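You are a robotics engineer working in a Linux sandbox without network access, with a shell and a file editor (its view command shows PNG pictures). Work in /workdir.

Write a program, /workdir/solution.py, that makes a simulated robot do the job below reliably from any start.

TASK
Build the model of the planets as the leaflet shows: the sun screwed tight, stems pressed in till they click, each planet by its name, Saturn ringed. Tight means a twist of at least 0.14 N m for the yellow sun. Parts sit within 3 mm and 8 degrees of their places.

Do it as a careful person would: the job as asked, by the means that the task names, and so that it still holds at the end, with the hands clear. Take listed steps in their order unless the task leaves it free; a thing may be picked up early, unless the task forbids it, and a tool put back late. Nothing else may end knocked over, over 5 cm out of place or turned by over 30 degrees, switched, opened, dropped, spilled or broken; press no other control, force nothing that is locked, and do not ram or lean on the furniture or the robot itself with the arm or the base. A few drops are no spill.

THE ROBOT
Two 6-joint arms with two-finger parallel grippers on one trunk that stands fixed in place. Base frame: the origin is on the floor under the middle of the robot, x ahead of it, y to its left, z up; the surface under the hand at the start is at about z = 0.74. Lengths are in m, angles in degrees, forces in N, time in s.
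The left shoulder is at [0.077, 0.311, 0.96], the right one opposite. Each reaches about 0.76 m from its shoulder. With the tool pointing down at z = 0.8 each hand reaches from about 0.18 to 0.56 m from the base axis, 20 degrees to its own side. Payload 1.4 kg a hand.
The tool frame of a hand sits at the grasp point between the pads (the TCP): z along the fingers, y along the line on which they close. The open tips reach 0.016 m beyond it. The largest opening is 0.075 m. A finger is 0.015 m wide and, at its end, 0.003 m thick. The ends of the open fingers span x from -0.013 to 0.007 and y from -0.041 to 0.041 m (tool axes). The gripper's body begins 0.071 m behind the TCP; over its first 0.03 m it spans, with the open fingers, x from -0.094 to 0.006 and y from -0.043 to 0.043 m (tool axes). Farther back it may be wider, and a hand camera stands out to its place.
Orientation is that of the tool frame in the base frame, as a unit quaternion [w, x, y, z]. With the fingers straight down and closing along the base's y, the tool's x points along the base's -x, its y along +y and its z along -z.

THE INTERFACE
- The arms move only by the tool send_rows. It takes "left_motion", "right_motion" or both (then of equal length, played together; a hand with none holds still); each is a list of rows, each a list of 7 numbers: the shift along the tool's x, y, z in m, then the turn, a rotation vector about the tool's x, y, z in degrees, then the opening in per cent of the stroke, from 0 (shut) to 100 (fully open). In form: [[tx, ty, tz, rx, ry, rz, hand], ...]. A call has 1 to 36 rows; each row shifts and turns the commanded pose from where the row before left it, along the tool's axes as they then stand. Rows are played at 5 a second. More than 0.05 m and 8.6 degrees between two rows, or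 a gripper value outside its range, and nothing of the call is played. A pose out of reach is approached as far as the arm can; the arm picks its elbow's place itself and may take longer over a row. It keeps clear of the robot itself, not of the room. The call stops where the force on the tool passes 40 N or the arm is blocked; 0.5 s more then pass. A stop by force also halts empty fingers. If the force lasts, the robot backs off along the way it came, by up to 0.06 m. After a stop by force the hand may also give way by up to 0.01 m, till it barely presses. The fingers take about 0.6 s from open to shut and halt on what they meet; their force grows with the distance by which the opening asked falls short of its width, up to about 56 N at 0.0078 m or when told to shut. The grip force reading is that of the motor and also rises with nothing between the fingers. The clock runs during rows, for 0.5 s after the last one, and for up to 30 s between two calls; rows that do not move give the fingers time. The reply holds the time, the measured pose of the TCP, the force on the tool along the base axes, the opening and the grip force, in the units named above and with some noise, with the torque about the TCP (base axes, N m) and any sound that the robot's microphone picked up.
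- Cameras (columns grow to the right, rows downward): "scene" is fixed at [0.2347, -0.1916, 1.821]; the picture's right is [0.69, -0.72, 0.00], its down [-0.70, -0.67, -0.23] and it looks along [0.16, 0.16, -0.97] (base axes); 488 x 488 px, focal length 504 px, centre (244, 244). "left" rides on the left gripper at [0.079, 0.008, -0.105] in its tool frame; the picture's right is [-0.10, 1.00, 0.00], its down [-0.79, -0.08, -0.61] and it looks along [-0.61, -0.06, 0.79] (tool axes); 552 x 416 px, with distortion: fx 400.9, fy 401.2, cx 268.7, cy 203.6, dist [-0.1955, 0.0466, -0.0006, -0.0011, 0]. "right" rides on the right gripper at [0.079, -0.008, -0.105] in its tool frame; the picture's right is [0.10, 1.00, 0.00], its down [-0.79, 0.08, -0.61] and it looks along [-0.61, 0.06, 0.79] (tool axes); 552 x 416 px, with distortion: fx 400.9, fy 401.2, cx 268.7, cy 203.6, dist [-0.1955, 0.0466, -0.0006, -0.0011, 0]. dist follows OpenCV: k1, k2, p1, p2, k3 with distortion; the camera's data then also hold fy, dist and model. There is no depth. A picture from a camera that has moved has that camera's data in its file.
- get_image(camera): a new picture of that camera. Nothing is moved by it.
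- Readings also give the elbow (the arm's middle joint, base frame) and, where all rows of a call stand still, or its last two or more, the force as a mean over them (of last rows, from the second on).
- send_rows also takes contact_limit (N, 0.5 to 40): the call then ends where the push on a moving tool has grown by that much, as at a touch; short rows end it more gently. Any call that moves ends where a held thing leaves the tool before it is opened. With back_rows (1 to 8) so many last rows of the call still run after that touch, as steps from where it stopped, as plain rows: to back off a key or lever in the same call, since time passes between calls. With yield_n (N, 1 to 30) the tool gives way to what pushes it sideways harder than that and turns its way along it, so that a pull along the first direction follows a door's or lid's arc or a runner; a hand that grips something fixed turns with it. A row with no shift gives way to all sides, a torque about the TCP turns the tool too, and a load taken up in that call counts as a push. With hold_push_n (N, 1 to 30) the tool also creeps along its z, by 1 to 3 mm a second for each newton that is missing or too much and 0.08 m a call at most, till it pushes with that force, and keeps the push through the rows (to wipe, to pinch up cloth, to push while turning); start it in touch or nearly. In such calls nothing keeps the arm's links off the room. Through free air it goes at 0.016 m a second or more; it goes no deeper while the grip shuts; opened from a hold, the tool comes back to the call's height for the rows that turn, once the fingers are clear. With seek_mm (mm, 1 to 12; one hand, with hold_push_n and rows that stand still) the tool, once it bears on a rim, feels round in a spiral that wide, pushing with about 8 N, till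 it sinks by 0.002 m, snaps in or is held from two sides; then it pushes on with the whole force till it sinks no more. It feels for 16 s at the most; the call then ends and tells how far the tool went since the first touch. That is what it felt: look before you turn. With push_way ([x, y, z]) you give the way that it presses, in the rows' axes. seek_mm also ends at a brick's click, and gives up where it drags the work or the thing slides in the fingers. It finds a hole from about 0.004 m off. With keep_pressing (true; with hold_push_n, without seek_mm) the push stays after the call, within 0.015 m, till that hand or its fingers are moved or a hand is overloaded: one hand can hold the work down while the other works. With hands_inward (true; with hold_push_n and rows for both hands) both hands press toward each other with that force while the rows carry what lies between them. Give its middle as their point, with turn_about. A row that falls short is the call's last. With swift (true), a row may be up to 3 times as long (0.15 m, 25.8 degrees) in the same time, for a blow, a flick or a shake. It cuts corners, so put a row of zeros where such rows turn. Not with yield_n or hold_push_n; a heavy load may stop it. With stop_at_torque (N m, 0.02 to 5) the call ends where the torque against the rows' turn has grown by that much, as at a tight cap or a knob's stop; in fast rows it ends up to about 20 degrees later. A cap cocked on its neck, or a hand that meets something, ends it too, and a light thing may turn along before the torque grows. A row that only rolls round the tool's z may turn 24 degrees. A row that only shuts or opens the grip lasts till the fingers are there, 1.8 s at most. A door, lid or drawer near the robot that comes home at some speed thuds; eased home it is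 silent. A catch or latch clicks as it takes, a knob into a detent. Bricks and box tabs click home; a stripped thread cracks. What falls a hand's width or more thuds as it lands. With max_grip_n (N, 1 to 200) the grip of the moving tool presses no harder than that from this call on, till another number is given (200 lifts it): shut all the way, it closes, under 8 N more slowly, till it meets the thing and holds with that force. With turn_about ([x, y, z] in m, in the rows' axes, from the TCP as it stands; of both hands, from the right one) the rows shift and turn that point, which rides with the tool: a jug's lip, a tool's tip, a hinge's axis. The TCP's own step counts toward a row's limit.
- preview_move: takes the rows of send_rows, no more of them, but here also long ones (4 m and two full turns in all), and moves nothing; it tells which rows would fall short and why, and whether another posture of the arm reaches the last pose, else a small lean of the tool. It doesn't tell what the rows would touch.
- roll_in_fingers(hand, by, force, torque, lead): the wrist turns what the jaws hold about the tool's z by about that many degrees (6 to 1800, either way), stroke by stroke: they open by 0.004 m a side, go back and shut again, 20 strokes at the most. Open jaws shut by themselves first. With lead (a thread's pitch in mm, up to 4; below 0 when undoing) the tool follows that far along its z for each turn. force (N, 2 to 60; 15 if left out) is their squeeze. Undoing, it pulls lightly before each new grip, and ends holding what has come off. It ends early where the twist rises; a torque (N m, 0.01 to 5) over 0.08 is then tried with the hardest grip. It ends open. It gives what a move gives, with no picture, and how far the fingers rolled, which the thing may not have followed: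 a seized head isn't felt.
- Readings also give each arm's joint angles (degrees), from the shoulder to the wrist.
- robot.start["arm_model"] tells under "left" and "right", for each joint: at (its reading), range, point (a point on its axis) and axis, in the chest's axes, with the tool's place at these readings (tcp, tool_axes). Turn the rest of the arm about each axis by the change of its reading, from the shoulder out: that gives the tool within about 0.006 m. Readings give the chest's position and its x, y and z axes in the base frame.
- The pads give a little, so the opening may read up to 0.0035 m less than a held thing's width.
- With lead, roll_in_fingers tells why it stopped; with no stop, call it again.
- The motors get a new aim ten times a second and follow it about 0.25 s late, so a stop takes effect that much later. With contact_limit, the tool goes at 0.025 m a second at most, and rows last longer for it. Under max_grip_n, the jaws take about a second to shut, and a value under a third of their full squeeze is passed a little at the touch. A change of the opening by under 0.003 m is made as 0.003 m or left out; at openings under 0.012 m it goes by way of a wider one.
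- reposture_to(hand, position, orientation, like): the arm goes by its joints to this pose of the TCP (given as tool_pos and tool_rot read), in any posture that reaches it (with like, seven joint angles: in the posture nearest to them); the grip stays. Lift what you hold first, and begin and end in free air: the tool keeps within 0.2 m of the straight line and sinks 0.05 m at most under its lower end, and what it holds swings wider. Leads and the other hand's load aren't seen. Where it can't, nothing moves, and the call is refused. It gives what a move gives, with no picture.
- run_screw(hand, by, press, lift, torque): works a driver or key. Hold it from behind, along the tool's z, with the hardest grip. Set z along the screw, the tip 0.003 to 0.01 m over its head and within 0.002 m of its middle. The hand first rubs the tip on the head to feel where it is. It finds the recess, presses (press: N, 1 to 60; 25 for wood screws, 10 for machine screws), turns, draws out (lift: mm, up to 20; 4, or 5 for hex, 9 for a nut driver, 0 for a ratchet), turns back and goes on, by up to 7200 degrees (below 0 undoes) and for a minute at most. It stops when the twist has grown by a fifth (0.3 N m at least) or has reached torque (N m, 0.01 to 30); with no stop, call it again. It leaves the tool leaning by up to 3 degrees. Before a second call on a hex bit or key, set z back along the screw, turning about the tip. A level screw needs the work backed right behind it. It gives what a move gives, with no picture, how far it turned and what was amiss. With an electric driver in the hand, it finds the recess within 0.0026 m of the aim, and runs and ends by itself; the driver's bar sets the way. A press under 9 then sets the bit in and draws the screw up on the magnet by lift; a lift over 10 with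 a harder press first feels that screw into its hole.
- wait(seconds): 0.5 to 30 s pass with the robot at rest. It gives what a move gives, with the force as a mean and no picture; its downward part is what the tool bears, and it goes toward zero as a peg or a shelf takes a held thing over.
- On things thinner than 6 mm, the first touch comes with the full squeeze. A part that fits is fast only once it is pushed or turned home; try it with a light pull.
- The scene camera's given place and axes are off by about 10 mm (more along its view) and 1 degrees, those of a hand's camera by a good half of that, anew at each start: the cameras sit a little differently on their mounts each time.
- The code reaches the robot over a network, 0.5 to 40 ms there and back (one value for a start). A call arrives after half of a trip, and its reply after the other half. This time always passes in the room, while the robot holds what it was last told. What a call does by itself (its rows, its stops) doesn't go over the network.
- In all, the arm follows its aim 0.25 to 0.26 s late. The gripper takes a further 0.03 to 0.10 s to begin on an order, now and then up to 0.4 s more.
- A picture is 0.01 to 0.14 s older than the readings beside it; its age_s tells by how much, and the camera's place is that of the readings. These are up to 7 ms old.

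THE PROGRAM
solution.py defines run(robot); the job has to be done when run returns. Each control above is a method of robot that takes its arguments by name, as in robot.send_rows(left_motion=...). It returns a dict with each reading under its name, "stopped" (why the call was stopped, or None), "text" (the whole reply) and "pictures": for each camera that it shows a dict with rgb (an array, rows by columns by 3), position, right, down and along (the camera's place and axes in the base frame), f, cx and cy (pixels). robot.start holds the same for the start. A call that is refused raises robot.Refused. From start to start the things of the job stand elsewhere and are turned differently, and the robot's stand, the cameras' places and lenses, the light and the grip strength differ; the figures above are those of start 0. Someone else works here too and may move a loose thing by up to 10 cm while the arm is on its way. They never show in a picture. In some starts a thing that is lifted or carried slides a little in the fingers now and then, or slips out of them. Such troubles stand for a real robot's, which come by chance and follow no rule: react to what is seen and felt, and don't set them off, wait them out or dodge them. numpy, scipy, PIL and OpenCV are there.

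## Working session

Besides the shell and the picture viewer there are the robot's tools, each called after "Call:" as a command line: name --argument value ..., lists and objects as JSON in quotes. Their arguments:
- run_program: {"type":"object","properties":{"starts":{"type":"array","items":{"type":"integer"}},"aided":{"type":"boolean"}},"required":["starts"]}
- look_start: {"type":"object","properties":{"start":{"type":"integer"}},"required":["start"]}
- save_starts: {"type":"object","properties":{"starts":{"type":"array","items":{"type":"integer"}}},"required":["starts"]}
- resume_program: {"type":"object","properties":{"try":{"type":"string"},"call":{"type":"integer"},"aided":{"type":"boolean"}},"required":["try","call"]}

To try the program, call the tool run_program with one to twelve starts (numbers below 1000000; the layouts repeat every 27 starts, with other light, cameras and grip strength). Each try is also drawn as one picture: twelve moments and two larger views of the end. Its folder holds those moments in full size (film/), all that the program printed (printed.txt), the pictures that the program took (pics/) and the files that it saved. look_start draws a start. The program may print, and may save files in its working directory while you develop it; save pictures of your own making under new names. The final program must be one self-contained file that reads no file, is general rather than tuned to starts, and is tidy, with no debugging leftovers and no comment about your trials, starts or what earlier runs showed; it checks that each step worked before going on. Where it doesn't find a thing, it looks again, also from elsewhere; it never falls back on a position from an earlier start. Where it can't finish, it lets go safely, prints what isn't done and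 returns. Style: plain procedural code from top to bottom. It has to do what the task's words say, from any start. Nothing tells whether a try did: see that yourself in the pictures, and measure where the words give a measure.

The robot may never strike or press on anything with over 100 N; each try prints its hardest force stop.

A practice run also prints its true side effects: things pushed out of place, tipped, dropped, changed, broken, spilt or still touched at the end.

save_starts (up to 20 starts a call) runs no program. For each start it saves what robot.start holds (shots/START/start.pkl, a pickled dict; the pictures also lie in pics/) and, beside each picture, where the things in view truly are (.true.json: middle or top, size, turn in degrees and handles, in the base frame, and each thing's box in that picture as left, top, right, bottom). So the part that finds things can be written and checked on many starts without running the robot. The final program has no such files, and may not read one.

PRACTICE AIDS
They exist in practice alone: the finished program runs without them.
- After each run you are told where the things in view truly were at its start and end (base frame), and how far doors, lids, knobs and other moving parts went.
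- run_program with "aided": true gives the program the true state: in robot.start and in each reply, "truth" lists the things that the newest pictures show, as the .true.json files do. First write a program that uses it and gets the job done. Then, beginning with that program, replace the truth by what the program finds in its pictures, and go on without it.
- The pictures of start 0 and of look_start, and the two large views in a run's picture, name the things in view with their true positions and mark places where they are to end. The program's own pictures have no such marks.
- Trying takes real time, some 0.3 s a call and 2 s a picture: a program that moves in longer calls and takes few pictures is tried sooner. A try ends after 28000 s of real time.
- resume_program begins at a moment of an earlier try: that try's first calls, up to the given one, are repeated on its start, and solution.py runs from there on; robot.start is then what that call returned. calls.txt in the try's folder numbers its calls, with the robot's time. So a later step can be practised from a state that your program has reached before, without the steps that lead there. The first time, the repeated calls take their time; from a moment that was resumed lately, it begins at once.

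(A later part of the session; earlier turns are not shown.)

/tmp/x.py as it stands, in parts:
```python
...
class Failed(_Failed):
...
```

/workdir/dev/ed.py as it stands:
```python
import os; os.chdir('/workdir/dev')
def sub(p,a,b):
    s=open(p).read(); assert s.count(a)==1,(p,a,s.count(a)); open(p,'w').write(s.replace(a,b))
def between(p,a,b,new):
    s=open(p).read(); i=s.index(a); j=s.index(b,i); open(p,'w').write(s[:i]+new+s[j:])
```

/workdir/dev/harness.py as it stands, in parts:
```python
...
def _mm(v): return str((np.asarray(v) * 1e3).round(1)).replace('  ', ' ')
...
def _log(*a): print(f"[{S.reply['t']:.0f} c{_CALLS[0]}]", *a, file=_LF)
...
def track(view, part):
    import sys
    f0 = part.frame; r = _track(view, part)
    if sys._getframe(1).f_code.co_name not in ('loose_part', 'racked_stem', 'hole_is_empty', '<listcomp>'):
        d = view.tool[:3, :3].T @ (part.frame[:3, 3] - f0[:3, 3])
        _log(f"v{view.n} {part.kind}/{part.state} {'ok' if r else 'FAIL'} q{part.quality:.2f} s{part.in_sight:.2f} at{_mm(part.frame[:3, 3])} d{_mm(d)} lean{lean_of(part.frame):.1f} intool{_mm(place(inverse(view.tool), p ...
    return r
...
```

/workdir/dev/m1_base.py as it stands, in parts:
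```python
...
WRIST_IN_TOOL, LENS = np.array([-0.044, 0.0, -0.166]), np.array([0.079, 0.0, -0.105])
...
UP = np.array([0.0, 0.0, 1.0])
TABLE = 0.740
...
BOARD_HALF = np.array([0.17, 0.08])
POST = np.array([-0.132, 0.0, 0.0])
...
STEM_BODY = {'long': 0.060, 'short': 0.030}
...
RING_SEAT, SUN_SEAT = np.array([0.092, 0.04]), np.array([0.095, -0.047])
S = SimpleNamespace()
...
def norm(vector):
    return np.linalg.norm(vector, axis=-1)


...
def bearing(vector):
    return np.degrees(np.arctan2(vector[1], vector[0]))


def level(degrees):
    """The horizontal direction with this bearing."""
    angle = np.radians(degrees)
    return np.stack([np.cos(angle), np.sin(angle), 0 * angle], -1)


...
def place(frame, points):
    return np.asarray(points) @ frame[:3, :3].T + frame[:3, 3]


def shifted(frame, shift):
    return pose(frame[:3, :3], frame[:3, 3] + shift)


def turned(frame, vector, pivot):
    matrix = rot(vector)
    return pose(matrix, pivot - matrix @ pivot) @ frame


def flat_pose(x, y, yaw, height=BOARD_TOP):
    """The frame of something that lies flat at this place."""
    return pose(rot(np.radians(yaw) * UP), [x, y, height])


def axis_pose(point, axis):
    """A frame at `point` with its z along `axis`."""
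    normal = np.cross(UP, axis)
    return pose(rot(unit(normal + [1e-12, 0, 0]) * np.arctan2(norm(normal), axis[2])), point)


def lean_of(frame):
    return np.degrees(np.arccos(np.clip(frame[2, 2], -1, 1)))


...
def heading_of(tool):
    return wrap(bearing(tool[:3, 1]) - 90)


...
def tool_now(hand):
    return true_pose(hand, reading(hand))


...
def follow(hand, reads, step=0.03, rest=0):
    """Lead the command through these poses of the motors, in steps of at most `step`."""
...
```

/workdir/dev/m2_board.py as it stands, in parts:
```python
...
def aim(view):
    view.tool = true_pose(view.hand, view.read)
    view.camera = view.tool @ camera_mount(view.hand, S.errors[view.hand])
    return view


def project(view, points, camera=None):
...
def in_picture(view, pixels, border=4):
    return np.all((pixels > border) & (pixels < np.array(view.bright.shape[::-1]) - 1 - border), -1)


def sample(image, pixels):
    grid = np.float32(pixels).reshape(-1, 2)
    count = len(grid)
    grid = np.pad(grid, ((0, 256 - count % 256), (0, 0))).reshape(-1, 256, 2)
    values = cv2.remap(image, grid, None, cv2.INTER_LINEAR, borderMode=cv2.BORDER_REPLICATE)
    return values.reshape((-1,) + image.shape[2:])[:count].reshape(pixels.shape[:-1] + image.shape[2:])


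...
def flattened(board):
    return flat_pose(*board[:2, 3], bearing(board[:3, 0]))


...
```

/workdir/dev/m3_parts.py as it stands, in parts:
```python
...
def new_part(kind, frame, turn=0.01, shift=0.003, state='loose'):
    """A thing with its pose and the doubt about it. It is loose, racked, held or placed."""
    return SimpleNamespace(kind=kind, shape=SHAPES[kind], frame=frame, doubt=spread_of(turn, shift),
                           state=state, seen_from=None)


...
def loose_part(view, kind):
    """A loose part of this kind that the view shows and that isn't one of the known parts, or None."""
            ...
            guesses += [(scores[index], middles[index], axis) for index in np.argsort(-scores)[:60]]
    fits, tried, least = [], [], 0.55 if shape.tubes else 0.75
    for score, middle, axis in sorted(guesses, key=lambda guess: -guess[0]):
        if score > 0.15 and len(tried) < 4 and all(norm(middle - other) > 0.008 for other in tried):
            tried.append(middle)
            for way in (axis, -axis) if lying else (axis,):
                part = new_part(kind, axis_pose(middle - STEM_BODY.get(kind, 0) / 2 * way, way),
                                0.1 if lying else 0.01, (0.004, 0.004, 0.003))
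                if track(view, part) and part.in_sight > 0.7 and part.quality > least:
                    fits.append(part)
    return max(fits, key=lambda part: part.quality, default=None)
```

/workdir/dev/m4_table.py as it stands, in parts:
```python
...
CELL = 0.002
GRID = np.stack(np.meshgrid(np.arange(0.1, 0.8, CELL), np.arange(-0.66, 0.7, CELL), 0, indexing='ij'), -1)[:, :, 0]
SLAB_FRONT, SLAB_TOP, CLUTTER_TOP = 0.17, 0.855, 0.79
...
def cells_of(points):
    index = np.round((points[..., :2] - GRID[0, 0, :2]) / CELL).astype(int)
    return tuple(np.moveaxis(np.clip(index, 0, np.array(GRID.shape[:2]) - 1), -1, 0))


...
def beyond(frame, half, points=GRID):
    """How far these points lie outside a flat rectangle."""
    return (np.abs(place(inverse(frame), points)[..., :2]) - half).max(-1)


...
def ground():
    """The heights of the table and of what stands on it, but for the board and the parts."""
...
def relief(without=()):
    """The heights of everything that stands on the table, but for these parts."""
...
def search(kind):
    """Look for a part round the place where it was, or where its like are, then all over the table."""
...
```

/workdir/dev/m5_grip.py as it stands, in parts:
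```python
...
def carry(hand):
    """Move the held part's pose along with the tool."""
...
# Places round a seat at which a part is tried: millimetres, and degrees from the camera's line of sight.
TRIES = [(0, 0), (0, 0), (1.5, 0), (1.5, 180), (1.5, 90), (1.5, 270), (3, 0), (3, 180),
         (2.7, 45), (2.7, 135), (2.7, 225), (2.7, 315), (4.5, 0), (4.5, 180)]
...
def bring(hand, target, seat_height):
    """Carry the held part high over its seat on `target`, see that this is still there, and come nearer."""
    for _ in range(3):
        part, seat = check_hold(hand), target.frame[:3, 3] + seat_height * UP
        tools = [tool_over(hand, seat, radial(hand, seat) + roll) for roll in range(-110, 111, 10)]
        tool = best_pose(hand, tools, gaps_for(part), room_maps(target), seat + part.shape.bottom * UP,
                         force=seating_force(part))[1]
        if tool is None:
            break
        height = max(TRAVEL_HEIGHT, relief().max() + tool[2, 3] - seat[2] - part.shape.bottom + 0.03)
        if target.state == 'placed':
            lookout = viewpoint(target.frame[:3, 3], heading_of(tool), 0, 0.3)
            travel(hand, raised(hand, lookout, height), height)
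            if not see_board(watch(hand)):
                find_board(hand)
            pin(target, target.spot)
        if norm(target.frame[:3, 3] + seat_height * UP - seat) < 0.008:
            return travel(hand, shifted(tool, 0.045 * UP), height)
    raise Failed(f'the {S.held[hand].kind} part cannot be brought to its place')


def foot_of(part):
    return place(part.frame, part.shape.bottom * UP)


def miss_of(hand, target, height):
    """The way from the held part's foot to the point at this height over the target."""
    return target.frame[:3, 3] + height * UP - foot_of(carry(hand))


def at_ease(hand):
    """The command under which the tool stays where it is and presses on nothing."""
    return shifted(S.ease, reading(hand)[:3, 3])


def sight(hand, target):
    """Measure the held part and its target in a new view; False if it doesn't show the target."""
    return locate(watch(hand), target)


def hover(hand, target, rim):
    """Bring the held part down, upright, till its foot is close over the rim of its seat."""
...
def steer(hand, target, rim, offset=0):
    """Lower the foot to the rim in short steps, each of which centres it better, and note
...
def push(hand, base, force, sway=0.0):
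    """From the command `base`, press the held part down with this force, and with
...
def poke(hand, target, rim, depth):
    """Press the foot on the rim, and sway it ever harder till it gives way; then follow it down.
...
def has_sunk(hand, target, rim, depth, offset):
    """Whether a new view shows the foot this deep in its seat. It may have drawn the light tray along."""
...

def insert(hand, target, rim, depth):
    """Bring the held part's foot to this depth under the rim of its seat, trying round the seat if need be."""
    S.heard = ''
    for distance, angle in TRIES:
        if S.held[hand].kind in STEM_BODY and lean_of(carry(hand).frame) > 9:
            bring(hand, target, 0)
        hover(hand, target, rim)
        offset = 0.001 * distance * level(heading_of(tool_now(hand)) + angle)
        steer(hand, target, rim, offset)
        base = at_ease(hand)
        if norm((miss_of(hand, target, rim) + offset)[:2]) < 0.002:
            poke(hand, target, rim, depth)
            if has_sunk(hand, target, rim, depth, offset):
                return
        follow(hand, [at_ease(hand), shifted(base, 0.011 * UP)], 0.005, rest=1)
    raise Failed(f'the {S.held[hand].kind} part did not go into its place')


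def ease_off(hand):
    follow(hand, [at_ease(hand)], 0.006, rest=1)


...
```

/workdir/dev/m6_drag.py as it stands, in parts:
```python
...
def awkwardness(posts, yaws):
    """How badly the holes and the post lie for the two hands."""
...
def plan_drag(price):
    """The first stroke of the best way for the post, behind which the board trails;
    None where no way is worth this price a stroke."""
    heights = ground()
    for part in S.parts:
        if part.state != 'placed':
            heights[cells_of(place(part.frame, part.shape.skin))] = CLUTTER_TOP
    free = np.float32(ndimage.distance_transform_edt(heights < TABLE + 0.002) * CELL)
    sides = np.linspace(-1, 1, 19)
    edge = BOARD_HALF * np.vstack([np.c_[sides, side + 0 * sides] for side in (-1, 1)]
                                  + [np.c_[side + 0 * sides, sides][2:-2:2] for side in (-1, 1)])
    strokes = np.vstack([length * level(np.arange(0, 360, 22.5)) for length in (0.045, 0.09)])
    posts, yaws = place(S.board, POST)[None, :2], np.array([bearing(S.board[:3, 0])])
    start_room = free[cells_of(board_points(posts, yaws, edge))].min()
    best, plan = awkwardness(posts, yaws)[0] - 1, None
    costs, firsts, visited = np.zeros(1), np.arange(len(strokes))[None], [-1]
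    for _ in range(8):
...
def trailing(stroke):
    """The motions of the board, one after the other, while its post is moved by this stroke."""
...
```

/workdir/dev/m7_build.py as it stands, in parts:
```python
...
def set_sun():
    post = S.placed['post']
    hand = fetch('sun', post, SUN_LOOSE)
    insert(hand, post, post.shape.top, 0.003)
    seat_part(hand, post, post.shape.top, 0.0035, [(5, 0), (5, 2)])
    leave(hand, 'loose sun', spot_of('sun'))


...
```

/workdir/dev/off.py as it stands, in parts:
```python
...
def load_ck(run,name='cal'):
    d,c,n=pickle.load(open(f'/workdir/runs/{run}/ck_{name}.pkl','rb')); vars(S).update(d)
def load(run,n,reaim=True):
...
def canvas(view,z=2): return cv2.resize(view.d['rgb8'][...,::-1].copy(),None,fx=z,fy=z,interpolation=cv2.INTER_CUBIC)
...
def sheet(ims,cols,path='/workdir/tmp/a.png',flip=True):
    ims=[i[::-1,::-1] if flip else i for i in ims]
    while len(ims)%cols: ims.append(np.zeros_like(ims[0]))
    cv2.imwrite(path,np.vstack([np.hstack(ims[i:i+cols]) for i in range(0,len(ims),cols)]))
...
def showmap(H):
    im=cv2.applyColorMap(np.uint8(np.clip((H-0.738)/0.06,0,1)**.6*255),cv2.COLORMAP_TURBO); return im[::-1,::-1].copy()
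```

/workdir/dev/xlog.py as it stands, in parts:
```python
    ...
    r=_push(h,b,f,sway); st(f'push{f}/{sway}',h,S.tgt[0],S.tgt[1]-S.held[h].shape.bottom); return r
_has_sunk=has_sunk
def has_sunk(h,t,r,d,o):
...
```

View /workdir/tmp/a.png

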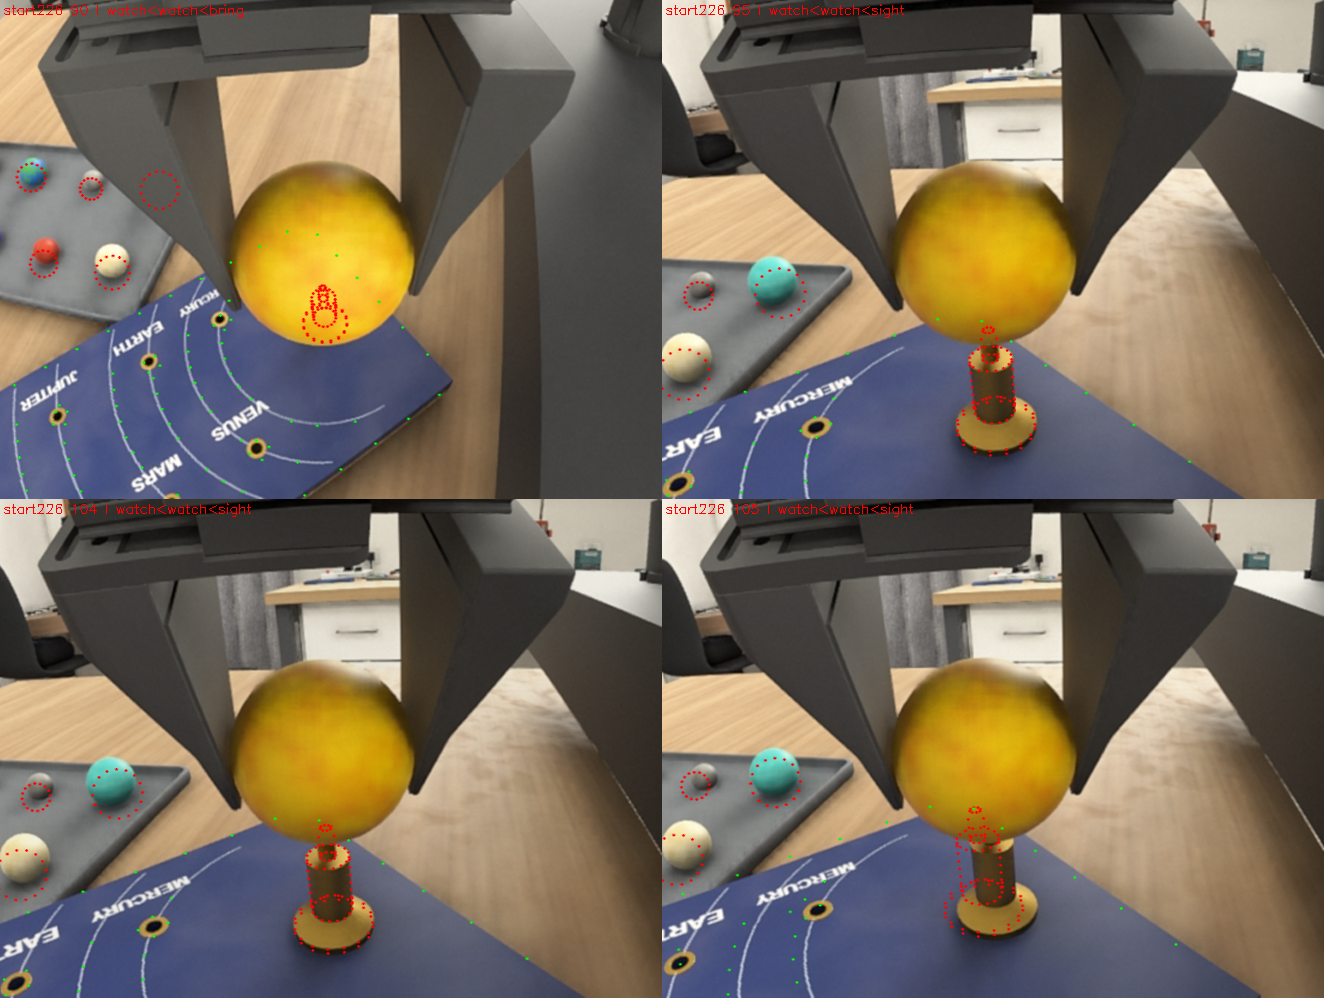

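```bash
cd /workdir; cat > /tmp/bias.py <<'E'
import re,glob,numpy as np,pickle
vec=lambda s: np.array([float(x) for x in s.split()])
ins=[]
for run in sorted(glob.glob('/workdir/runs/04[49]_*')+glob.glob('/workdir/runs/05[02467]_*')):
    try: L=open(run+'/log.txt').read().splitlines()
    except: continue
    cur=None
    for l in L:
        m=re.search(r'travel . .*head(-?\d+) tilt(-?\d+)',l)
        if m: head,tilt=int(m[1]),int(m[2])
        m=re.search(r'TOOK (\w+)',l)
        if m: cur=dict(run=run[14:],kind=m[1],tries=[],t=l.split()[0]); ins.append(cur)
        m=re.search(r'sunk\? (\w+) \[(.*?)\] est \[(.*?)\] true (.*)',l)
        if m and cur:
            off=vec(m[2]); h=np.radians(head); tr=eval(m[4])
            cur['tries'].append((m[1]=='True',off[0]*np.cos(h)+off[1]*np.sin(h),-off[0]*np.sin(h)+off[1]*np.cos(h),off[2],tr)); cur['tilt']=tilt
pickle.dump(ins,open('/tmp/ins.pkl','wb'))
import collections
for k in ('sun','long','short','rack','planet'):
    sel=[i for i in ins if i['tries'] and (('rack' if i['tilt']>48 else i['kind'] if i['kind'] in('sun','long','short') else 'planet')==k)]
    print(k,len(sel),sorted(collections.Counter(len(i['tries']) for i in sel).items()))
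    a=np.array([i['tries'][-1][1:4] for i in sel if i['tries'][-1][0]])
    print('  in: mean',a.mean(0).round(2),'sd',a.std(0).round(2),'corr along/z',np.corrcoef(a[:,0],a[:,2])[0,1].round(2), 'z pct',np.percentile(a[:,2],[0,5,50,95,100]))
    for i in sel:
        if len(i['tries'])>(1 if k!='planet' and k!='short' else 1) and '226' not in i['run']:
            print('  ',i['run'][1:3],i['run'][9:],i['kind'][:4],i['tilt'],' '.join(f"{'IN' if t[0] else ''}({t[1]:.1f},{t[2]:.1f},{t[3]:.1f})" for t in i['tries'][:3]+i['tries'][3:][-1:]),len(i['tries']))
E
python3 /tmp/bias.py
```

```text
sun 41 [(1, 35), (3, 1), (4, 1), (12, 3), (14, 1)]
  in: mean [-0.29 -0.13 -4.26] sd [0.74 0.39 0.78] corr along/z -0.87 z pct [-7.   -5.6  -4.2  -3.42 -3.  ]
   56 205 sun 25 (-1.1,-0.5,-2.3) (-2.1,0.6,-3.0) IN(2.2,0.1,-7.0) 3
   57 218 sun 30 (7.2,7.4,0.7) (3.7,2.6,1.0) (6.1,12.7,-0.9) IN(-1.3,0.0,-3.0) 4
long 157 [(1, 121), (2, 21), (3, 10), (5, 1), (7, 2), (16, 1), (19, 1)]
  in: mean [ 0.3  -0.03 -9.53] sd [0.79 0.21 1.07] corr along/z -0.58 z pct [-12.2  -11.13  -9.7   -7.7   -7.  ]
   44 135 long 15 (-1.3,-0.4,-1.5) IN(-1.0,0.1,-8.0) 2
   44 137 long 15 (6.4,-1.3,-1.4) (2.6,-0.9,-1.8) IN(0.4,0.1,-10.7) 3
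   44 139 long 15 (0.2,1.2,-2.0) IN(0.6,-0.1,-9.3) 2
   44 147 long 15 (6.2,-1.2,-1.9) (-0.6,-2.6,-2.8) IN(2.3,-0.4,-11.7) 3
   49 163 long 15 (-0.6,0.8,-1.5) IN(0.9,0.3,-10.4) 2
   49 168 long 16 (-1.7,-0.1,-1.6) IN(0.3,0.1,-10.5) 2
   49 169 long 15 (-1.0,0.8,-1.6) IN(-0.3,-0.3,-7.3) 2
   49 170 long 15 (3.8,-3.5,-1.6) IN(-0.7,0.1,-9.7) 2
   49 171 long 15 (-4.5,-0.4,-1.3) IN(0.2,0.0,-10.1) 2
   49 171 long 15 (3.2,0.1,-1.4) IN(1.9,-0.2,-10.9) 2
   49 171 long 13 (-3.0,0.0,-2.6) (-1.2,-0.5,-2.5) IN(1.6,-0.0,-9.3) 3
   50 175 long 15 (0.1,0.3,-6.3) IN(0.2,0.3,-10.3) 2
   50 176 long 15 (4.2,1.6,-2.1) IN(0.9,-0.2,-8.8) 2
   50 176 long 16 (-3.7,0.3,-2.2) IN(0.7,-0.2,-11.1) 2
   50 177 long 15 (-0.3,-1.0,-1.8) IN(1.0,-0.2,-10.6) 2
   50 180 long 15 (-0.7,0.6,-1.5) (-1.5,-0.2,-1.4) IN(0.4,0.2,-8.7) 3
   52 175 long 24 (-5.0,0.4,-7.1) IN(-2.5,0.3,-8.0) (-19.9,-0.2,-14.5) (-23.9,0.6,-15.1) 16
   52 175 long 40 (-24.4,7.9,-11.4) (-24.1,6.6,-14.2) (-31.0,12.1,-7.4) (-32.5,-2.3,-21.2) 19
   52 184 long 15 (5.8,2.9,-2.1) IN(0.6,-0.1,-8.2) 2
   52 184 long 15 (3.7,1.7,-2.4) (3.0,0.1,-2.3) IN(0.6,-0.1,-7.5) 3
   52 184 long 15 (3.7,0.7,-2.3) IN(1.3,0.0,-9.9) 2
   52 184 long 20 (-3.1,0.8,-1.7) (-1.6,0.5,-1.6) IN(1.0,0.0,-10.2) 3
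   54 185 long 15 (-1.3,-0.3,-1.3) IN(0.1,-0.2,-10.1) 2
   54 186 long 15 (-2.0,0.6,-1.3) IN(0.1,-0.0,-10.5) 2
   54 187 long 14 (8.6,2.1,-1.4) (0.8,-5.0,-1.5) IN(0.3,-0.1,-10.5) 3
   54 190 long 15 (-1.1,-0.2,-2.4) (-0.8,0.4,-2.3) IN(2.3,0.5,-11.2) 3
   54 192 long 15 (-1.7,0.6,-1.1) IN(0.4,-0.2,-9.9) 2
   54 195 long 15 (-1.3,-0.3,-1.3) IN(1.2,0.1,-10.0) 2
   56 186 long 15 (6.1,1.3,-2.2) (-1.7,-0.0,-2.6) IN(1.2,-0.1,-9.5) 3
   56 186 long 25 (1.8,-0.4,0.1) IN(0.2,0.2,-9.4) 2
   56 201 long 15 (0.2,-0.2,-2.3) (-2.1,0.9,-2.4) (0.1,-0.9,-2.4) IN(1.8,0.2,-10.5) 7
   56 215 long 15 (3.5,1.5,-2.4) IN(1.6,0.4,-11.2) 2
   57 216 long 15 (-0.5,-0.4,-3.3) (-2.3,-0.6,-3.4) (0.4,-0.1,-3.4) IN(2.1,-0.1,-12.1) 7
   57 216 long 15 (-0.4,-0.1,-2.1) (-3.4,-1.5,-2.3) IN(1.6,-0.2,-11.2) 3
   57 218 long 21 (-0.8,0.5,-1.6) IN(0.8,0.1,-8.1) 2
   57 236 long 15 (-1.5,-0.2,-2.2) (-4.0,-0.6,-2.4) (6.0,0.0,-2.3) IN(1.6,0.4,-11.3) 5
short 155 [(1, 151), (2, 3), (3, 1)]
  in: mean [-0.28 -0.1  -8.95] sd [0.64 0.29 0.7 ] corr along/z -0.34 z pct [-10.5  -10.13  -9.    -7.7   -7.2 ]
   44 137 shor 14 (6.3,-0.4,1.1) IN(-1.1,-0.2,-8.2) 2
   52 179 shor 15 (2.4,6.7,-0.3) IN(-0.4,0.2,-7.6) 2
   54 187 shor 15 (12.2,2.8,-0.6) (3.9,-2.3,-0.5) IN(-0.1,0.3,-8.3) 3
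   57 229 shor 10 (1.2,4.0,0.9) IN(-1.3,-0.3,-7.9) 2
rack 46 [(1, 38), (2, 6), (5, 2)]
  in: mean [-0.53  0.04 -9.16] sd [1.05 0.49 1.14] corr along/z 0.04 z pct [-10.8   -10.375  -9.55   -6.875  -6.5  ]
   44 135 shor 54 (-1.1,-0.0,-2.1) IN(-0.2,0.1,-10.1) 2
   44 139 shor 54 (-0.5,-1.7,0.1) IN(0.0,0.0,-9.6) 2
   44 140 shor 54 (-9.8,0.5,-10.8) IN(-1.3,0.2,-7.5) 2
   44 145 shor 54 (-10.2,-2.9,-9.1) (-4.4,3.4,-9.1) (-8.7,-0.8,-9.1) IN(1.0,-1.1,-9.1) 5
   52 175 long 54 (-1.0,-0.5,-2.4) IN(-0.5,1.0,-10.8) 2
   52 177 shor 53 (-0.3,0.5,-0.6) (-0.5,1.0,-0.8) (-4.9,2.6,-5.6) IN(-2.4,0.2,-7.7) 5
   54 186 shor 54 (-1.2,-0.7,-1.1) IN(-1.0,-0.2,-9.9) 2
   56 194 shor 54 (-1.2,0.8,0.0) IN(-0.3,-0.3,-9.8) 2
planet 289 [(1, 284), (2, 4), (3, 1)]
  in: mean [ 0.23  0.04 -8.03] sd [0.72 0.48 0.73] corr along/z -0.48 z pct [-10.1   -9.2   -8.    -6.84  -5.9 ]
   49 170 Merc 15 (12.0,7.2,-9.1) (-17.6,0.4,-15.4) IN(2.3,0.2,-9.0) 3
   56 201 Jupi 30 (7.3,-2.8,0.3) IN(-1.7,0.1,-6.8) 2
   57 218 Merc 15 (4.6,-3.3,-1.9) IN(2.2,-0.2,-9.1) 2
   57 229 Merc 15 (12.9,2.7,-7.5) IN(1.8,0.1,-9.5) 2
   57 236 Eart 15 (8.7,-0.6,-1.1) IN(1.8,0.4,-9.1) 2
```

```bash
cd /workdir; awk '/TOOK sun/,/SEAT sun/' runs/056_start205/log.txt | grep -E "sun/held|post/|sunk|SEAT" | sed -e 's/  */ /g' -e 's/ true.*//' -e 's/ gap.*//' | awk '{ if ($0 ~ /post/) { sub(/ intool.*/,""); sub(/^.*placed/,""); print } else if ($0 ~ /held/) { sub(/ s0.*intool/," "); printf "%s", $0 } else print }' | cut -c1-170 | head -40
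```

```text
[292 c186] v52 sun/held q0.92 [-5.1 -0.3 3.8][298 c189] v53 sun/held q1.00 [-4.8 -0.2 3.5][301 c192] v54 sun/held q0.81/0.81/0.81/0.39! [-4.8 -0.2 3.6] ok q0.78 s0.99 at[
[304 c194] v55 sun/held q0.84/0.84/0.84 [-4.8 -0.1 3.6] ok q0.78 s1.00 at[433. -70.8 761.5] d[ 0.6 0.2 -0.7] lean1.2
[308 c196] v56 sun/held q0.84/0.84/0.84 [-4.8 -0.1 3.6] ok q0.80 s1.00 at[429.8 -70.6 764.3] d[ 1. -2.1 -3.6] lean2.3
[312 c200] v57 sun/held q0.84/0.81/0.82 [-4.8 -0.1 3.6] ok q0.90 s0.80 at[429.2 -70.5 764.5] d[ 0.4 -0.3 -0.3] lean2.5
[323 c206] v58 sun/held q0.86/0.84 [-4.8 -0.1 3.5] ok q0.94 s0.63 at[428.8 -70.2 763.8] d[ 0.7 -0.1 0.4] lean2.4
[323 c206] sunk? False [-1.1 0.4 -2.3] est [427.9 -70.1 827.5]
[327 c208] v59 sun/held q0.92 [-4.8 -0.1 3.5] ok q0.88 s0.79 at[429.7 -70.1 765.4] d[-1.1 0.7 -1.2] lean2.5
[331 c210] v60 sun/held q0.84/0.84/0.82 [-4.8 -0.1 3.5] ok q0.83 s1.00 at[431.2 -69.4 765.9] d[-0.7 1.6 -0.3] lean2.6
[335 c212] v61 sun/held q0.81/0.78/0.77/0.43! [-4.8 -0.2 3.6] ok q0.82 s1.00 at[430.5 -69.2 765.3] d[ 0.9 -0.4 0.3] lean2.6
[339 c216] v62 sun/held q0.86/0.84 [-4.8 -0.1 3.6] ok q0.76 s0.95 at[430.7 -68.6 765.3] d[ 0.3 0.5 -0.1] lean2.7
[344 c220] v63 sun/held q0.81/0.81/0.81/0.29! [-4.8 -0. 3.6] ok q0.80 s0.97 at[429.8 -69.6 765.8] d[-0.3 -1.3 -0.4] lean2.7
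[348 c224] v64 sun/held q0.68/0.68/0.68/0.39!/0.31! [-4.8 -0. 3.6] ok q0.86 s0.86 at[430. -68.8 765.2] d[0.6 0.7 0.3] lean2.7
[356 c230] v65 sun/held q0.81/0.81/0.82/0.34! [-4.8 -0. 3.5] ok q0.80 s0.60 at[428.3 -69.6 763.9] d[ 1.2 -1.8 1. ] lean2.6
[356 c230] sunk? False [-1.1 1.9 -3. ] est [427.1 -67.4 826.9]
[361 c232] v66 sun/held q0.70/0.70/0.70/0.34!/0.35! [-4.8 -0. 3.5] ok q0.86 s0.88 at[429. -70. 765.2] d[-1.3 0.2 -0.9] lean2.6
[365 c234] v67 sun/held q0.84/0.81/0.82 [-4.8 -0.1 3.6] ok q0.86 s1.00 at[429.3 -70.2 765.8] d[-0.5 0.1 -0.4] lean2.7
[369 c236] v68 sun/held q0.81/0.81/0.82/0.44! [-4.8 -0.1 3.6] ok q0.74 s1.00 at[429.4 -69.7 765.5] d[0.4 0.5 0.1] lean2.7
[373 c240] v69 sun/held q0.81/0.81/0.79/0.33! [-4.8 -0.2 3.6] ok q0.80 s1.00 at[429.9 -68.8 765.4] d[0.3 0.9 0. ] lean2.7
[378 c244] v70 sun/held q0.81/0.78/0.78/0.44! [-4.8 -0.1 3.6] ok q0.80 s0.96 at[430.1 -68.6 765.4] d[ 0. 0.3 -0.1] lean2.7
[382 c248] v71 sun/held q0.73/0.73/0.74/0.34!/0.38! [-4.8 -0. 3.6] ok q0.88 s0.83 at[430.4 -68.2 765.7] d[-0.1 0.5 -0.2] lean2.7
[387 c251] v72 sun/held q0.84/0.92/0.92 [-4.7 -0.1 3.6] ok q0.89 s0.54 at[429.6 -68. 764.7] d[ 1.1 -0.4 0.6] lean2.7
[387 c251] sunk? True [ 1.6 -1.5 -7. ] est [431.4 -69.2 823.7]
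[390 c253] v73 sun/held q0.86/0.89 [-4.7 -0.1 3.5] ok q0.90 s0.59 at[429.1 -67.9 764.3] d[ 0.5 -0.3 0.2] lean2.7
[394 c254] SEAT sun [ 2.2 -2.3 -5.8] ('cream planet', [0.439, -0.174, 0.757], 0)
```

```bash
cd /workdir; awk '/TOOK sun/,/SEAT sun/' runs/057_start218/log.txt | grep -E "push|sunk|SEAT" | sed -e 's/  */ /g' -e 's/ true.*//' -e 's/ lead.*//' | cut -c1-170 | head -40; grep -h "SEAT sun" runs/04[49]*/log.txt runs/05*/log.txt | sed -e 's/.*SEAT sun//' -e 's/(.*//' | tr -d '\n'
```

```text
[310 c196] push4/0 off [-1.5 -0.8 0.6] lean0.2 F [-0.9, 1.9, 4.2] T [0.06, 0.0, -0.02]
[314 c197] push5/1.2 off [-1.7 -1. 0.5] lean0.1 F [-0.5, 0.9, 6.8] T [0.04, 0.0, -0.01]
[318 c198] push5/2.1 off [-1.1 -0.9 0.5] lean0.3 F [0.5, -0.7, 6.0] T [0.09, 0.03, 0.03]
[323 c199] push5/3 off [ 6.3 -6.8 0.2] lean2.1 F [0.2, -0.8, 2.5] T [-0.08, -0.05, 0.05]
[323 c200] sunk? False [ 7. -7.6 0.7] est [237.8 -51.4 829.7]
[341 c223] push4/0 off [-0.8 -0.8 0.5] lean0.6 F [-0.1, -0.2, 4.7] T [0.01, -0.01, -0.01]
[345 c224] push5/1.2 off [-0.9 -0.9 0.2] lean0.3 F [0.0, 1.7, 3.7] T [-0.1, -0.06, -0.04]
[349 c225] push5/2.1 off [-1.2 -1.2 0.4] lean0.5 F [2.7, -2.4, 4.8] T [0.05, -0.01, 0.09]
[353 c226] push5/3 off [ 2.2 -3.1 0.2] lean1.0 F [-0.7, -0.9, 4.5] T [-0.09, -0.07, -0.02]
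[353 c227] sunk? False [ 2.4 -3.8 1. ] est [234. -47.5 830. ]
[372 c250] push4/0 off [-0.6 -2.2 0.7] lean0.6 F [-1.2, 0.5, 4.0] T [0.0, -0.04, -0.02]
[376 c251] push5/1.2 off [-1.2 -2.6 0.6] lean0.5 F [0.4, 0.3, 6.3] T [0.05, 0.07, -0.06]
[380 c252] push5/2.1 off [ 0. -3. 0.7] lean0.6 F [-1.3, 1.4, 5.2] T [-0.08, 0.01, 0.01]
[384 c253] push5/3 off [10.5 -6.4 -1.1] lean2.9 F [1.9, -1.3, 3.2] T [-0.06, -0.12, 0.04]
[384 c254] sunk? False [12.4 -6.8 -0.9] est [241.8 -51.1 828. ]
[400 c273] push4/0 off [-0.7 2.2 -3.4] lean0.4 F [0.1, 0.4, 2.9] T [0.26, 0.37, -0.04]
[401 c274] push4/0 off [-0.5 2.3 -3.5] lean0.4 F [1.8, -2.5, 5.7] T [0.15, 0.36, -0.07]
[402 c275] push6/0 off [-0.6 2.5 -3.8] lean0.5 F [1.4, -0.9, 7.7] T [0.01, 0.26, 0.02]
[406 c276] push6/1 off [-1.3 1.9 -3.8] lean0.5 F [-1.7, 4.9, 6.6] T [-0.03, 0.19, -0.09]
[406 c277] sunk? True [ 0.1 1.3 -3. ] est [230.8 -42.9 825.7]
[408 c278] push5/0 off [ 0.1 1. -2.8] lean0.7 F [0.4, -0.5, 5.6] T [0.07, 0.3, 0.0]
[412 c280] push5/2 off [ 0.2 1.3 -3. ] lean0.9 F [1.4, -0.7, 6.2] T [-0.03, 0.15, -0.02]
[414 c282] SEAT sun [-0.3 0.6 -2.6] ('planet board', [0.356, 0.007, 0.77], 0)
 [ 0.1 -0.6 -3. ]  [-0.6 -0.3 -3.5]  [ 0.2 -1.1 -3.6]  [ 0.7 -0.2 -4.1]  [ 0.5 0.8 -3.3]  [ 2.5 -1.1 -5.7]  [ 0.3 -0.7 -3.5]  [-0.1 -1.1 -3.9]  [ 0.9 -1.5 -4.4]  [ 0.3 -0.5 -4.1]  [ 0.2 -0.8 -3.8]  [ 0.4 2. -1.8]  [ 0.1 -0.1 -3.5]  [ 0.6 -0.8 -3.9]  [ 1.2 -0.5 -4.1]  [ 0.3 0.3 -2.9]  [ 0.4 -1.3 -4.6]  [ 1.1 -0.6 -3.8]  [ 0.4 -0.2 -3. ]  [ 0.  0.3 -2.9]  [ 0.5 0.3 -3.2]  [ 0.3 -1.8 -4.7]  [-0.2 -0.2 -2.8]  [-0.2 -0.4 -3. ]  [ 0.4 -0.1 -2.7]  [ 0.9 -2.1 -4.2]  [-0. -0.9 -3.5]  [ 0.8 -1.5 -4.5]  [ 0.5 -0.6 -3.5]  [ 2.2 -2.3 -5.8]  [ 0.2 -0.2 -2.8]  [ 0.9 -0.7 -4.3]  [ 0.7 0. -3.3]  [-0.3 0.6 -2.6]  [ 0.7 -1. -4.1]  [ 0.3 -0.8 -3.2]  [ 0. -0.7 -3.3] 
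```

```bash
cd /workdir; cat > /tmp/r1.py <<'E'
exec(open('/workdir/dev/off.py').read())
run='057_start226'; load_ck(run,'take_stock')
ring=place(S.tray,np.r_[RING_SEAT,-0.002]); print(ring)
ims=[]
for n in range(18,68):
    v=load(run,n)
    if v.hand!='left': continue
    p=project(v,ring)
    if not in_picture(v,p,20) or norm(ring-v.camera[:3,3])>0.42: continue
    part=new_part('ring',axis_pose(ring,UP),0.01,(0.004,0.004,0.003)); ok=track(v,part)
    pts=project(v,place(part.frame,0.024*level(np.arange(0,360,15))+0.002*UP))
    tint=np.median(sample(v.tints,pts),0)-S.cast['left']
    f=loose_part(v,'ring')
    print(n,v.d['who'][-12:],round(float(norm(ring-v.camera[:3,3])),2),ok,round(part.quality,2),round(part.in_sight,2),tint.round(2),f is not None)
    if len(ims)<8:
        im=canvas(v,2); 
        x,y=int(np.clip(p[0],80,472)),int(np.clip(p[1],70,346)); ims.append(im[2*y-140:2*y+140,2*x-160:2*x+160])
sheet(ims,4)
E
python3 /tmp/r1.py
```

```text
[0.6202 0.5085 0.755 ]
29 <survey_with 0.41 True 0.86 0.57 [-0.14  0.13] False
34 <survey_with 0.33 True 0.91 0.65 [-0.14  0.14] False
35 ws<find_tray 0.37 False 0.81 0.21 [-0.11  0.14] False
36 ws<find_tray 0.39 True 0.95 0.64 [-0.14  0.13] False
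37 ws<find_tray 0.37 False 0.89 0.19 [-0.15  0.17] False
38 views<search 0.38 True 0.93 0.66 [-0.15  0.13] False
39 views<search 0.37 True 0.93 0.43 [-0.15  0.16] False
40 views<search 0.36 False 0.0 0.11 [-0.13  0.2 ] False
42 views<search 0.37 False 0.0 0.0 [-0.18  0.23] False
43 views<search 0.32 True 0.9 0.67 [-0.14  0.13] False
44 views<search 0.41 False 0.0 0.0 [-0.16  0.23] False
48 views<search 0.41 True 0.91 0.57 [-0.14  0.13] False
53 views<search 0.33 True 0.93 0.67 [-0.14  0.13] False
```

View /workdir/tmp/a.png

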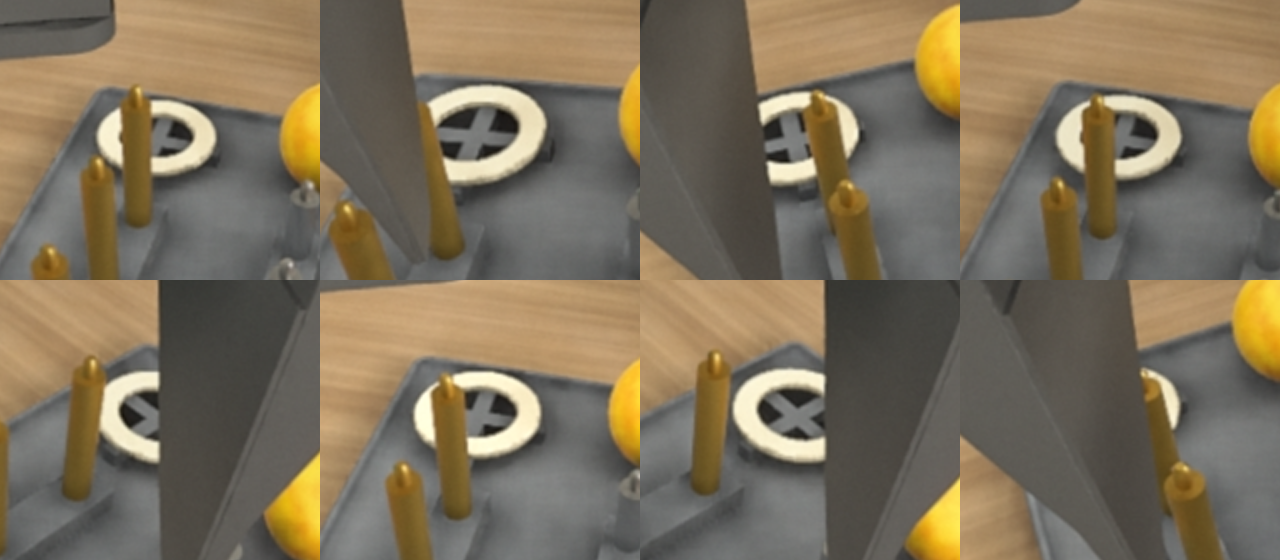

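```bash
cd /workdir/dev; cat > /tmp/e2.py <<'E'
exec(open('/workdir/dev/ed.py').read())
p='m3_parts.py'
sub(p,"if track(view, part) and part.in_sight > 0.7 and part.quality > least:","if track(view, part) and part.quality > least + 2 * max(0.7 - part.in_sight, 0):")
p='m5_grip.py'
sub(p,"TRIES = [(0, 0), (0, 0), (1.5, 0)","TRIES = [(0, 0), (0, 0), (0, 0), (1.5, 0)")
sub(p,'''    """Carry the held part high over its seat on `target`, see that this is still there, and come nearer."""
''','''    """Carry the held part high over its seat on `target`, see that this is still there, and come nearer."""
    S.felt = np.zeros(3)
''')
sub(p,'''    """The way from the held part's foot to the point at this height over the target."""
    return target.frame[:3, 3] + height * UP - foot_of(carry(hand))''','''    """The way from the held part's foot, as seen and felt, to the point at this height over the target."""
    return target.frame[:3, 3] + height * UP - foot_of(carry(hand)) - S.felt''')
between(p,"def insert(hand, target, rim, depth):","def ease_off",'''def gauge(hand, target, rim):
    """Where the foot rests on the rim, its seeming height tells how far off it was seen along the line of sight.
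    True if that changes the aim."""
    miss, before = miss_of(hand, target, rim), S.felt
    ray = foot_of(S.held[hand]) - place(tool_now(hand), LENS)
    if norm(miss[:2]) < 0.007 and abs(miss[2]) < 0.004 and target.kind != 'rack hole':
        slope = np.r_[ray[:2] / min(ray[2], -0.7 * norm(ray[:2])), 1]
        S.felt = np.clip(before[2] + miss[2] - 0.0005, -0.0025, 0.0035) * slope
    return norm((S.felt - before)[:2]) > 0.0008


def draw_back(hand, base):
    follow(hand, [at_ease(hand), shifted(base, 0.011 * UP)], 0.005, rest=1)


def feel_rim(hand, target, rim):
    """Gauge the rim by a touch beside the seat."""
    hover(hand, target, rim)
    steer(hand, target, rim, 0.004 * level(heading_of(tool_now(hand)) + 90))
    base = at_ease(hand)
    push(hand, base, 5, 0.8)
    sight(hand, target)
    gauge(hand, target, rim)
    draw_back(hand, base)


def insert(hand, target, rim, depth):
    """Bring the held part's foot to this depth under the rim of its seat, trying round the seat if need be.
    Sight alone can't tell whether it is in a shallow seat, so the rim of that is felt first."""
    S.heard, shallow, new_aim = '', depth < 0.004, False
    for count, (distance, angle) in enumerate(TRIES):
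        if S.held[hand].kind in STEM_BODY and lean_of(carry(hand).frame) > 9:
            bring(hand, target, 0)
        if shallow and count % 3 == 0:
            feel_rim(hand, target, rim)
        hover(hand, target, rim)
        offset = 0.001 * distance * (not new_aim) * level(heading_of(tool_now(hand)) + angle)
        steer(hand, target, rim, offset)
        base, new_aim = at_ease(hand), False
        if norm((miss_of(hand, target, rim) + offset)[:2]) < 0.002:
            poke(hand, target, rim, depth)
            if has_sunk(hand, target, rim, depth, offset):
                return
            new_aim = not shallow and gauge(hand, target, rim)
        draw_back(hand, base)
    raise Failed(f'the {S.held[hand].kind} part did not go into its place')


''')
p='m7_build.py'
sub(p,"insert(hand, post, post.shape.top, 0.003)","insert(hand, post, post.shape.top, 0.0028)")
sub(p,"post.shape.top, 0.0035, [(5, 0), (5, 2)]","post.shape.top, 0.0033, [(5, 0), (5, 2)]")
p='m6_drag.py'
sub(p,'''            heights[cells_of(place(part.frame, part.shape.skin))] = CLUTTER_TOP
''','''            heights[cells_of(place(part.frame, part.shape.skin))] = CLUTTER_TOP
    heights[beyond(flattened(S.board), BOARD_HALF) < 0.006] = TABLE
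''')
sub('xlog.py',"_has_sunk=has_sunk","""_gauge=gauge
def gauge(h,t,r):
    m=miss_of(h,t,r); x=_gauge(h,t,r); _log('gauge',_mm(-m),'felt',_mm(S.felt),x); return x
_has_sunk=has_sunk""") if '_has_sunk=has_sunk' in open('xlog.py').read() else print('not in xlog')
E
python3 /tmp/e2.py; cat > /tmp/d1.py <<'E'
exec(open('/workdir/dev/off.py').read())
run='057_start226'; load_ck(run,'bring_board_near')
S.board=flat_pose(0.3332,0.0588,39.2)
for i in range(6):
    k=plan_drag(0.7)
    print(k, awkwardness(place(S.board,POST)[:2],np.array(bearing(S.board[:3,0]))))
    if k is None: break
    S.board=list(trailing(k))[-1]@S.board
H=relief(); im=showmap(H); 
load_ck(run,'take_stock'); im2=showmap(relief())
cv2.imwrite('/workdir/tmp/a.png',np.vstack([im2,im]))
E
python3 /tmp/d1.py
```

```text
[0.045 0.    0.   ] 10.313661221981741
[0.0172 0.0416 0.    ] 15.512681770223418
[0.0344 0.0831 0.    ] 27.844692604478364
[-0.0344 -0.0831  0.    ] 59.36320139898563
[0.0344 0.0831 0.    ] 27.865839915412728
[-0.0344 -0.0831  0.    ] 59.44299325277251
```

View /workdir/tmp/a.png

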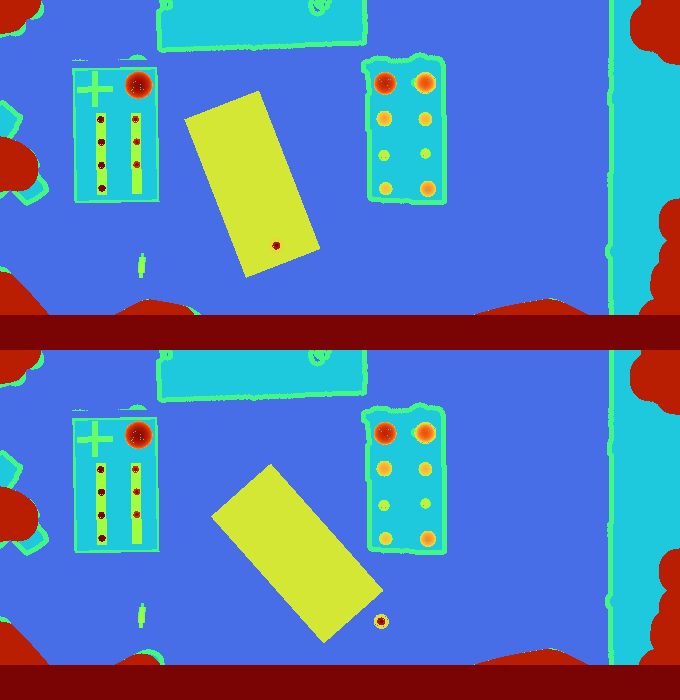

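```bash
cd /workdir/dev; cat > dsim.py <<'E'
# dsim.py variant: closed-loop drag planning on all layouts with noise
exec(open('/workdir/dev/off.py').read())
src=open('/workdir/dev/m6_drag.py').read()
if len(sys.argv)>2:
    assert sys.argv[1] in src; exec(src.replace(sys.argv[1],sys.argv[2]))
runs={}
for f in sorted(glob.glob('/workdir/runs/0[45]*/ck_take_stock.pkl')):
    r=f.split('/')[3]
    if int(r[:3])>=43: runs[int(r[9:])%27]=r
out=[]
for lay,r in sorted(runs.items()):
    res=[]
    for seed in (0,1):
        load_ck(r,'take_stock'); rng=np.random.default_rng(seed+lay*7)
        H=ground(); H[GRID[...,0]<SLAB_FRONT+0.04]=TABLE
        free=(ndimage.distance_transform_edt(H<TABLE+0.002)-ndimage.distance_transform_edt(H>=TABLE+0.002))*CELL; room=1
        for count in range(15):
            k=plan_drag(0.7+0.3*max(count-7,0))
            if k is None: break
            k=k*0.97+np.r_[rng.normal(0,0.003,2),0]
            S.board=list(trailing(k))[-1]@S.board
            S.board=turned(S.board,np.radians(rng.normal(0,2))*UP,place(S.board,POST))
            room=min(room,free[beyond(flattened(S.board),BOARD_HALF)<0].min())
        res.append((count,float(awkwardness(place(S.board,POST)[:2],np.array(bearing(S.board[:3,0])))),min(room*1000,99)))
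    out+=res; print(lay,' '.join(f'{a}/{b:.1f}/{c:.0f}' for a,b,c in res),end=' | ',flush=True)
o=np.array(out); print('\nmean',o.mean(0),'max',o.max(0),'min',o.min(0))
E
time python3 dsim.py; time python3 dsim.py "60 * np.maximum(min(start_room + 0.005, 0.02) - room, 0)" "60 * np.maximum(0.016 - room, 0)"
```

```text
0 3/6.8/24 3/4.8/18 | 1 4/3.7/11 4/4.1/2 | 2 5/4.7/12 5/5.8/22 | 3 4/2.6/16 3/3.6/24 | 4 4/2.7/26 3/2.4/24 | 5 3/7.1/21 3/5.3/20 | 6 3/2.8/28 3/2.5/25 | 7 3/2.7/22 3/2.6/18 | 8 4/4.8/14 4/3.9/7 | 9 2/8.3/18 2/8.8/23 | 10 4/8.8/18 4/8.7/8 | 11 2/5.9/12 2/8.3/6 | 12 5/9.8/8 9/13.5/12 | 13 4/5.4/12 3/5.2/13 | 14 4/10.5/12 3/10.1/10 | 15 9/11.0/27 3/13.1/32 | 16 6/7.1/8 9/11.3/10 | 17 3/6.2/16 3/7.7/18 | 18 4/2.7/27 4/2.8/26 | 19 7/17.5/8 2/17.1/16 | 20 3/3.5/25 3/3.0/36 | 21 9/1.1/24 11/8.3/18 | 22 5/5.8/10 6/6.2/12 | 23 2/8.9/12 3/8.1/20 | 24 5/2.6/17 5/2.8/14 | 25 2/16.1/30 8/5.6/7 | 26 4/13.6/2 3/16.0/19 | 
mean [ 4.2037  6.9308 17.0805] max [11.     17.4833 35.609 ] min [2.     1.1235 2.    ]
0 3/6.8/24 3/4.8/18 | 1 4/3.7/11 5/2.4/2 | 2 5/4.7/12 3/8.4/28 | 3 4/2.6/16 4/3.1/18 | 4 3/2.6/26 3/2.4/24 | 5 4/5.4/22 3/5.3/20 | 6 3/2.8/28 3/2.5/25 | 7 3/2.7/22 3/2.6/18 | 8 4/4.1/13 4/3.9/7 | 9 2/8.3/18 2/8.8/23 | 10 3/8.7/10 3/8.5/7 | 11 2/5.9/12 2/8.3/6 | 12 5/9.7/11 11/9.6/10 | 13 4/5.4/12 3/5.2/13 | 14 5/10.3/4 3/9.0/3 | 15 9/8.8/16 3/13.1/32 | 16 8/8.2/10 8/9.0/8 | 17 3/6.2/16 3/7.7/18 | 18 4/2.7/27 4/2.8/26 | 19 3/16.8/14 2/17.1/16 | 20 3/2.6/20 3/3.0/36 | 21 10/1.2/12 10/8.2/20 | 22 6/6.8/7 7/6.6/13 | 23 2/8.9/12 3/8.1/20 | 24 3/3.5/16 3/3.0/24 | 25 2/16.1/30 8/4.5/13 | 26 7/16.5/6 5/14.7/12 | 
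mean [ 4.2222  6.7525 16.4746] max [11.     17.0776 35.609 ] min [2.     1.1549 2.    ]
real	0m52.791s
user	0m49.515s
sys	0m3.438s

real	0m56.525s
user	0m53.140s
sys	0m3.513s
```

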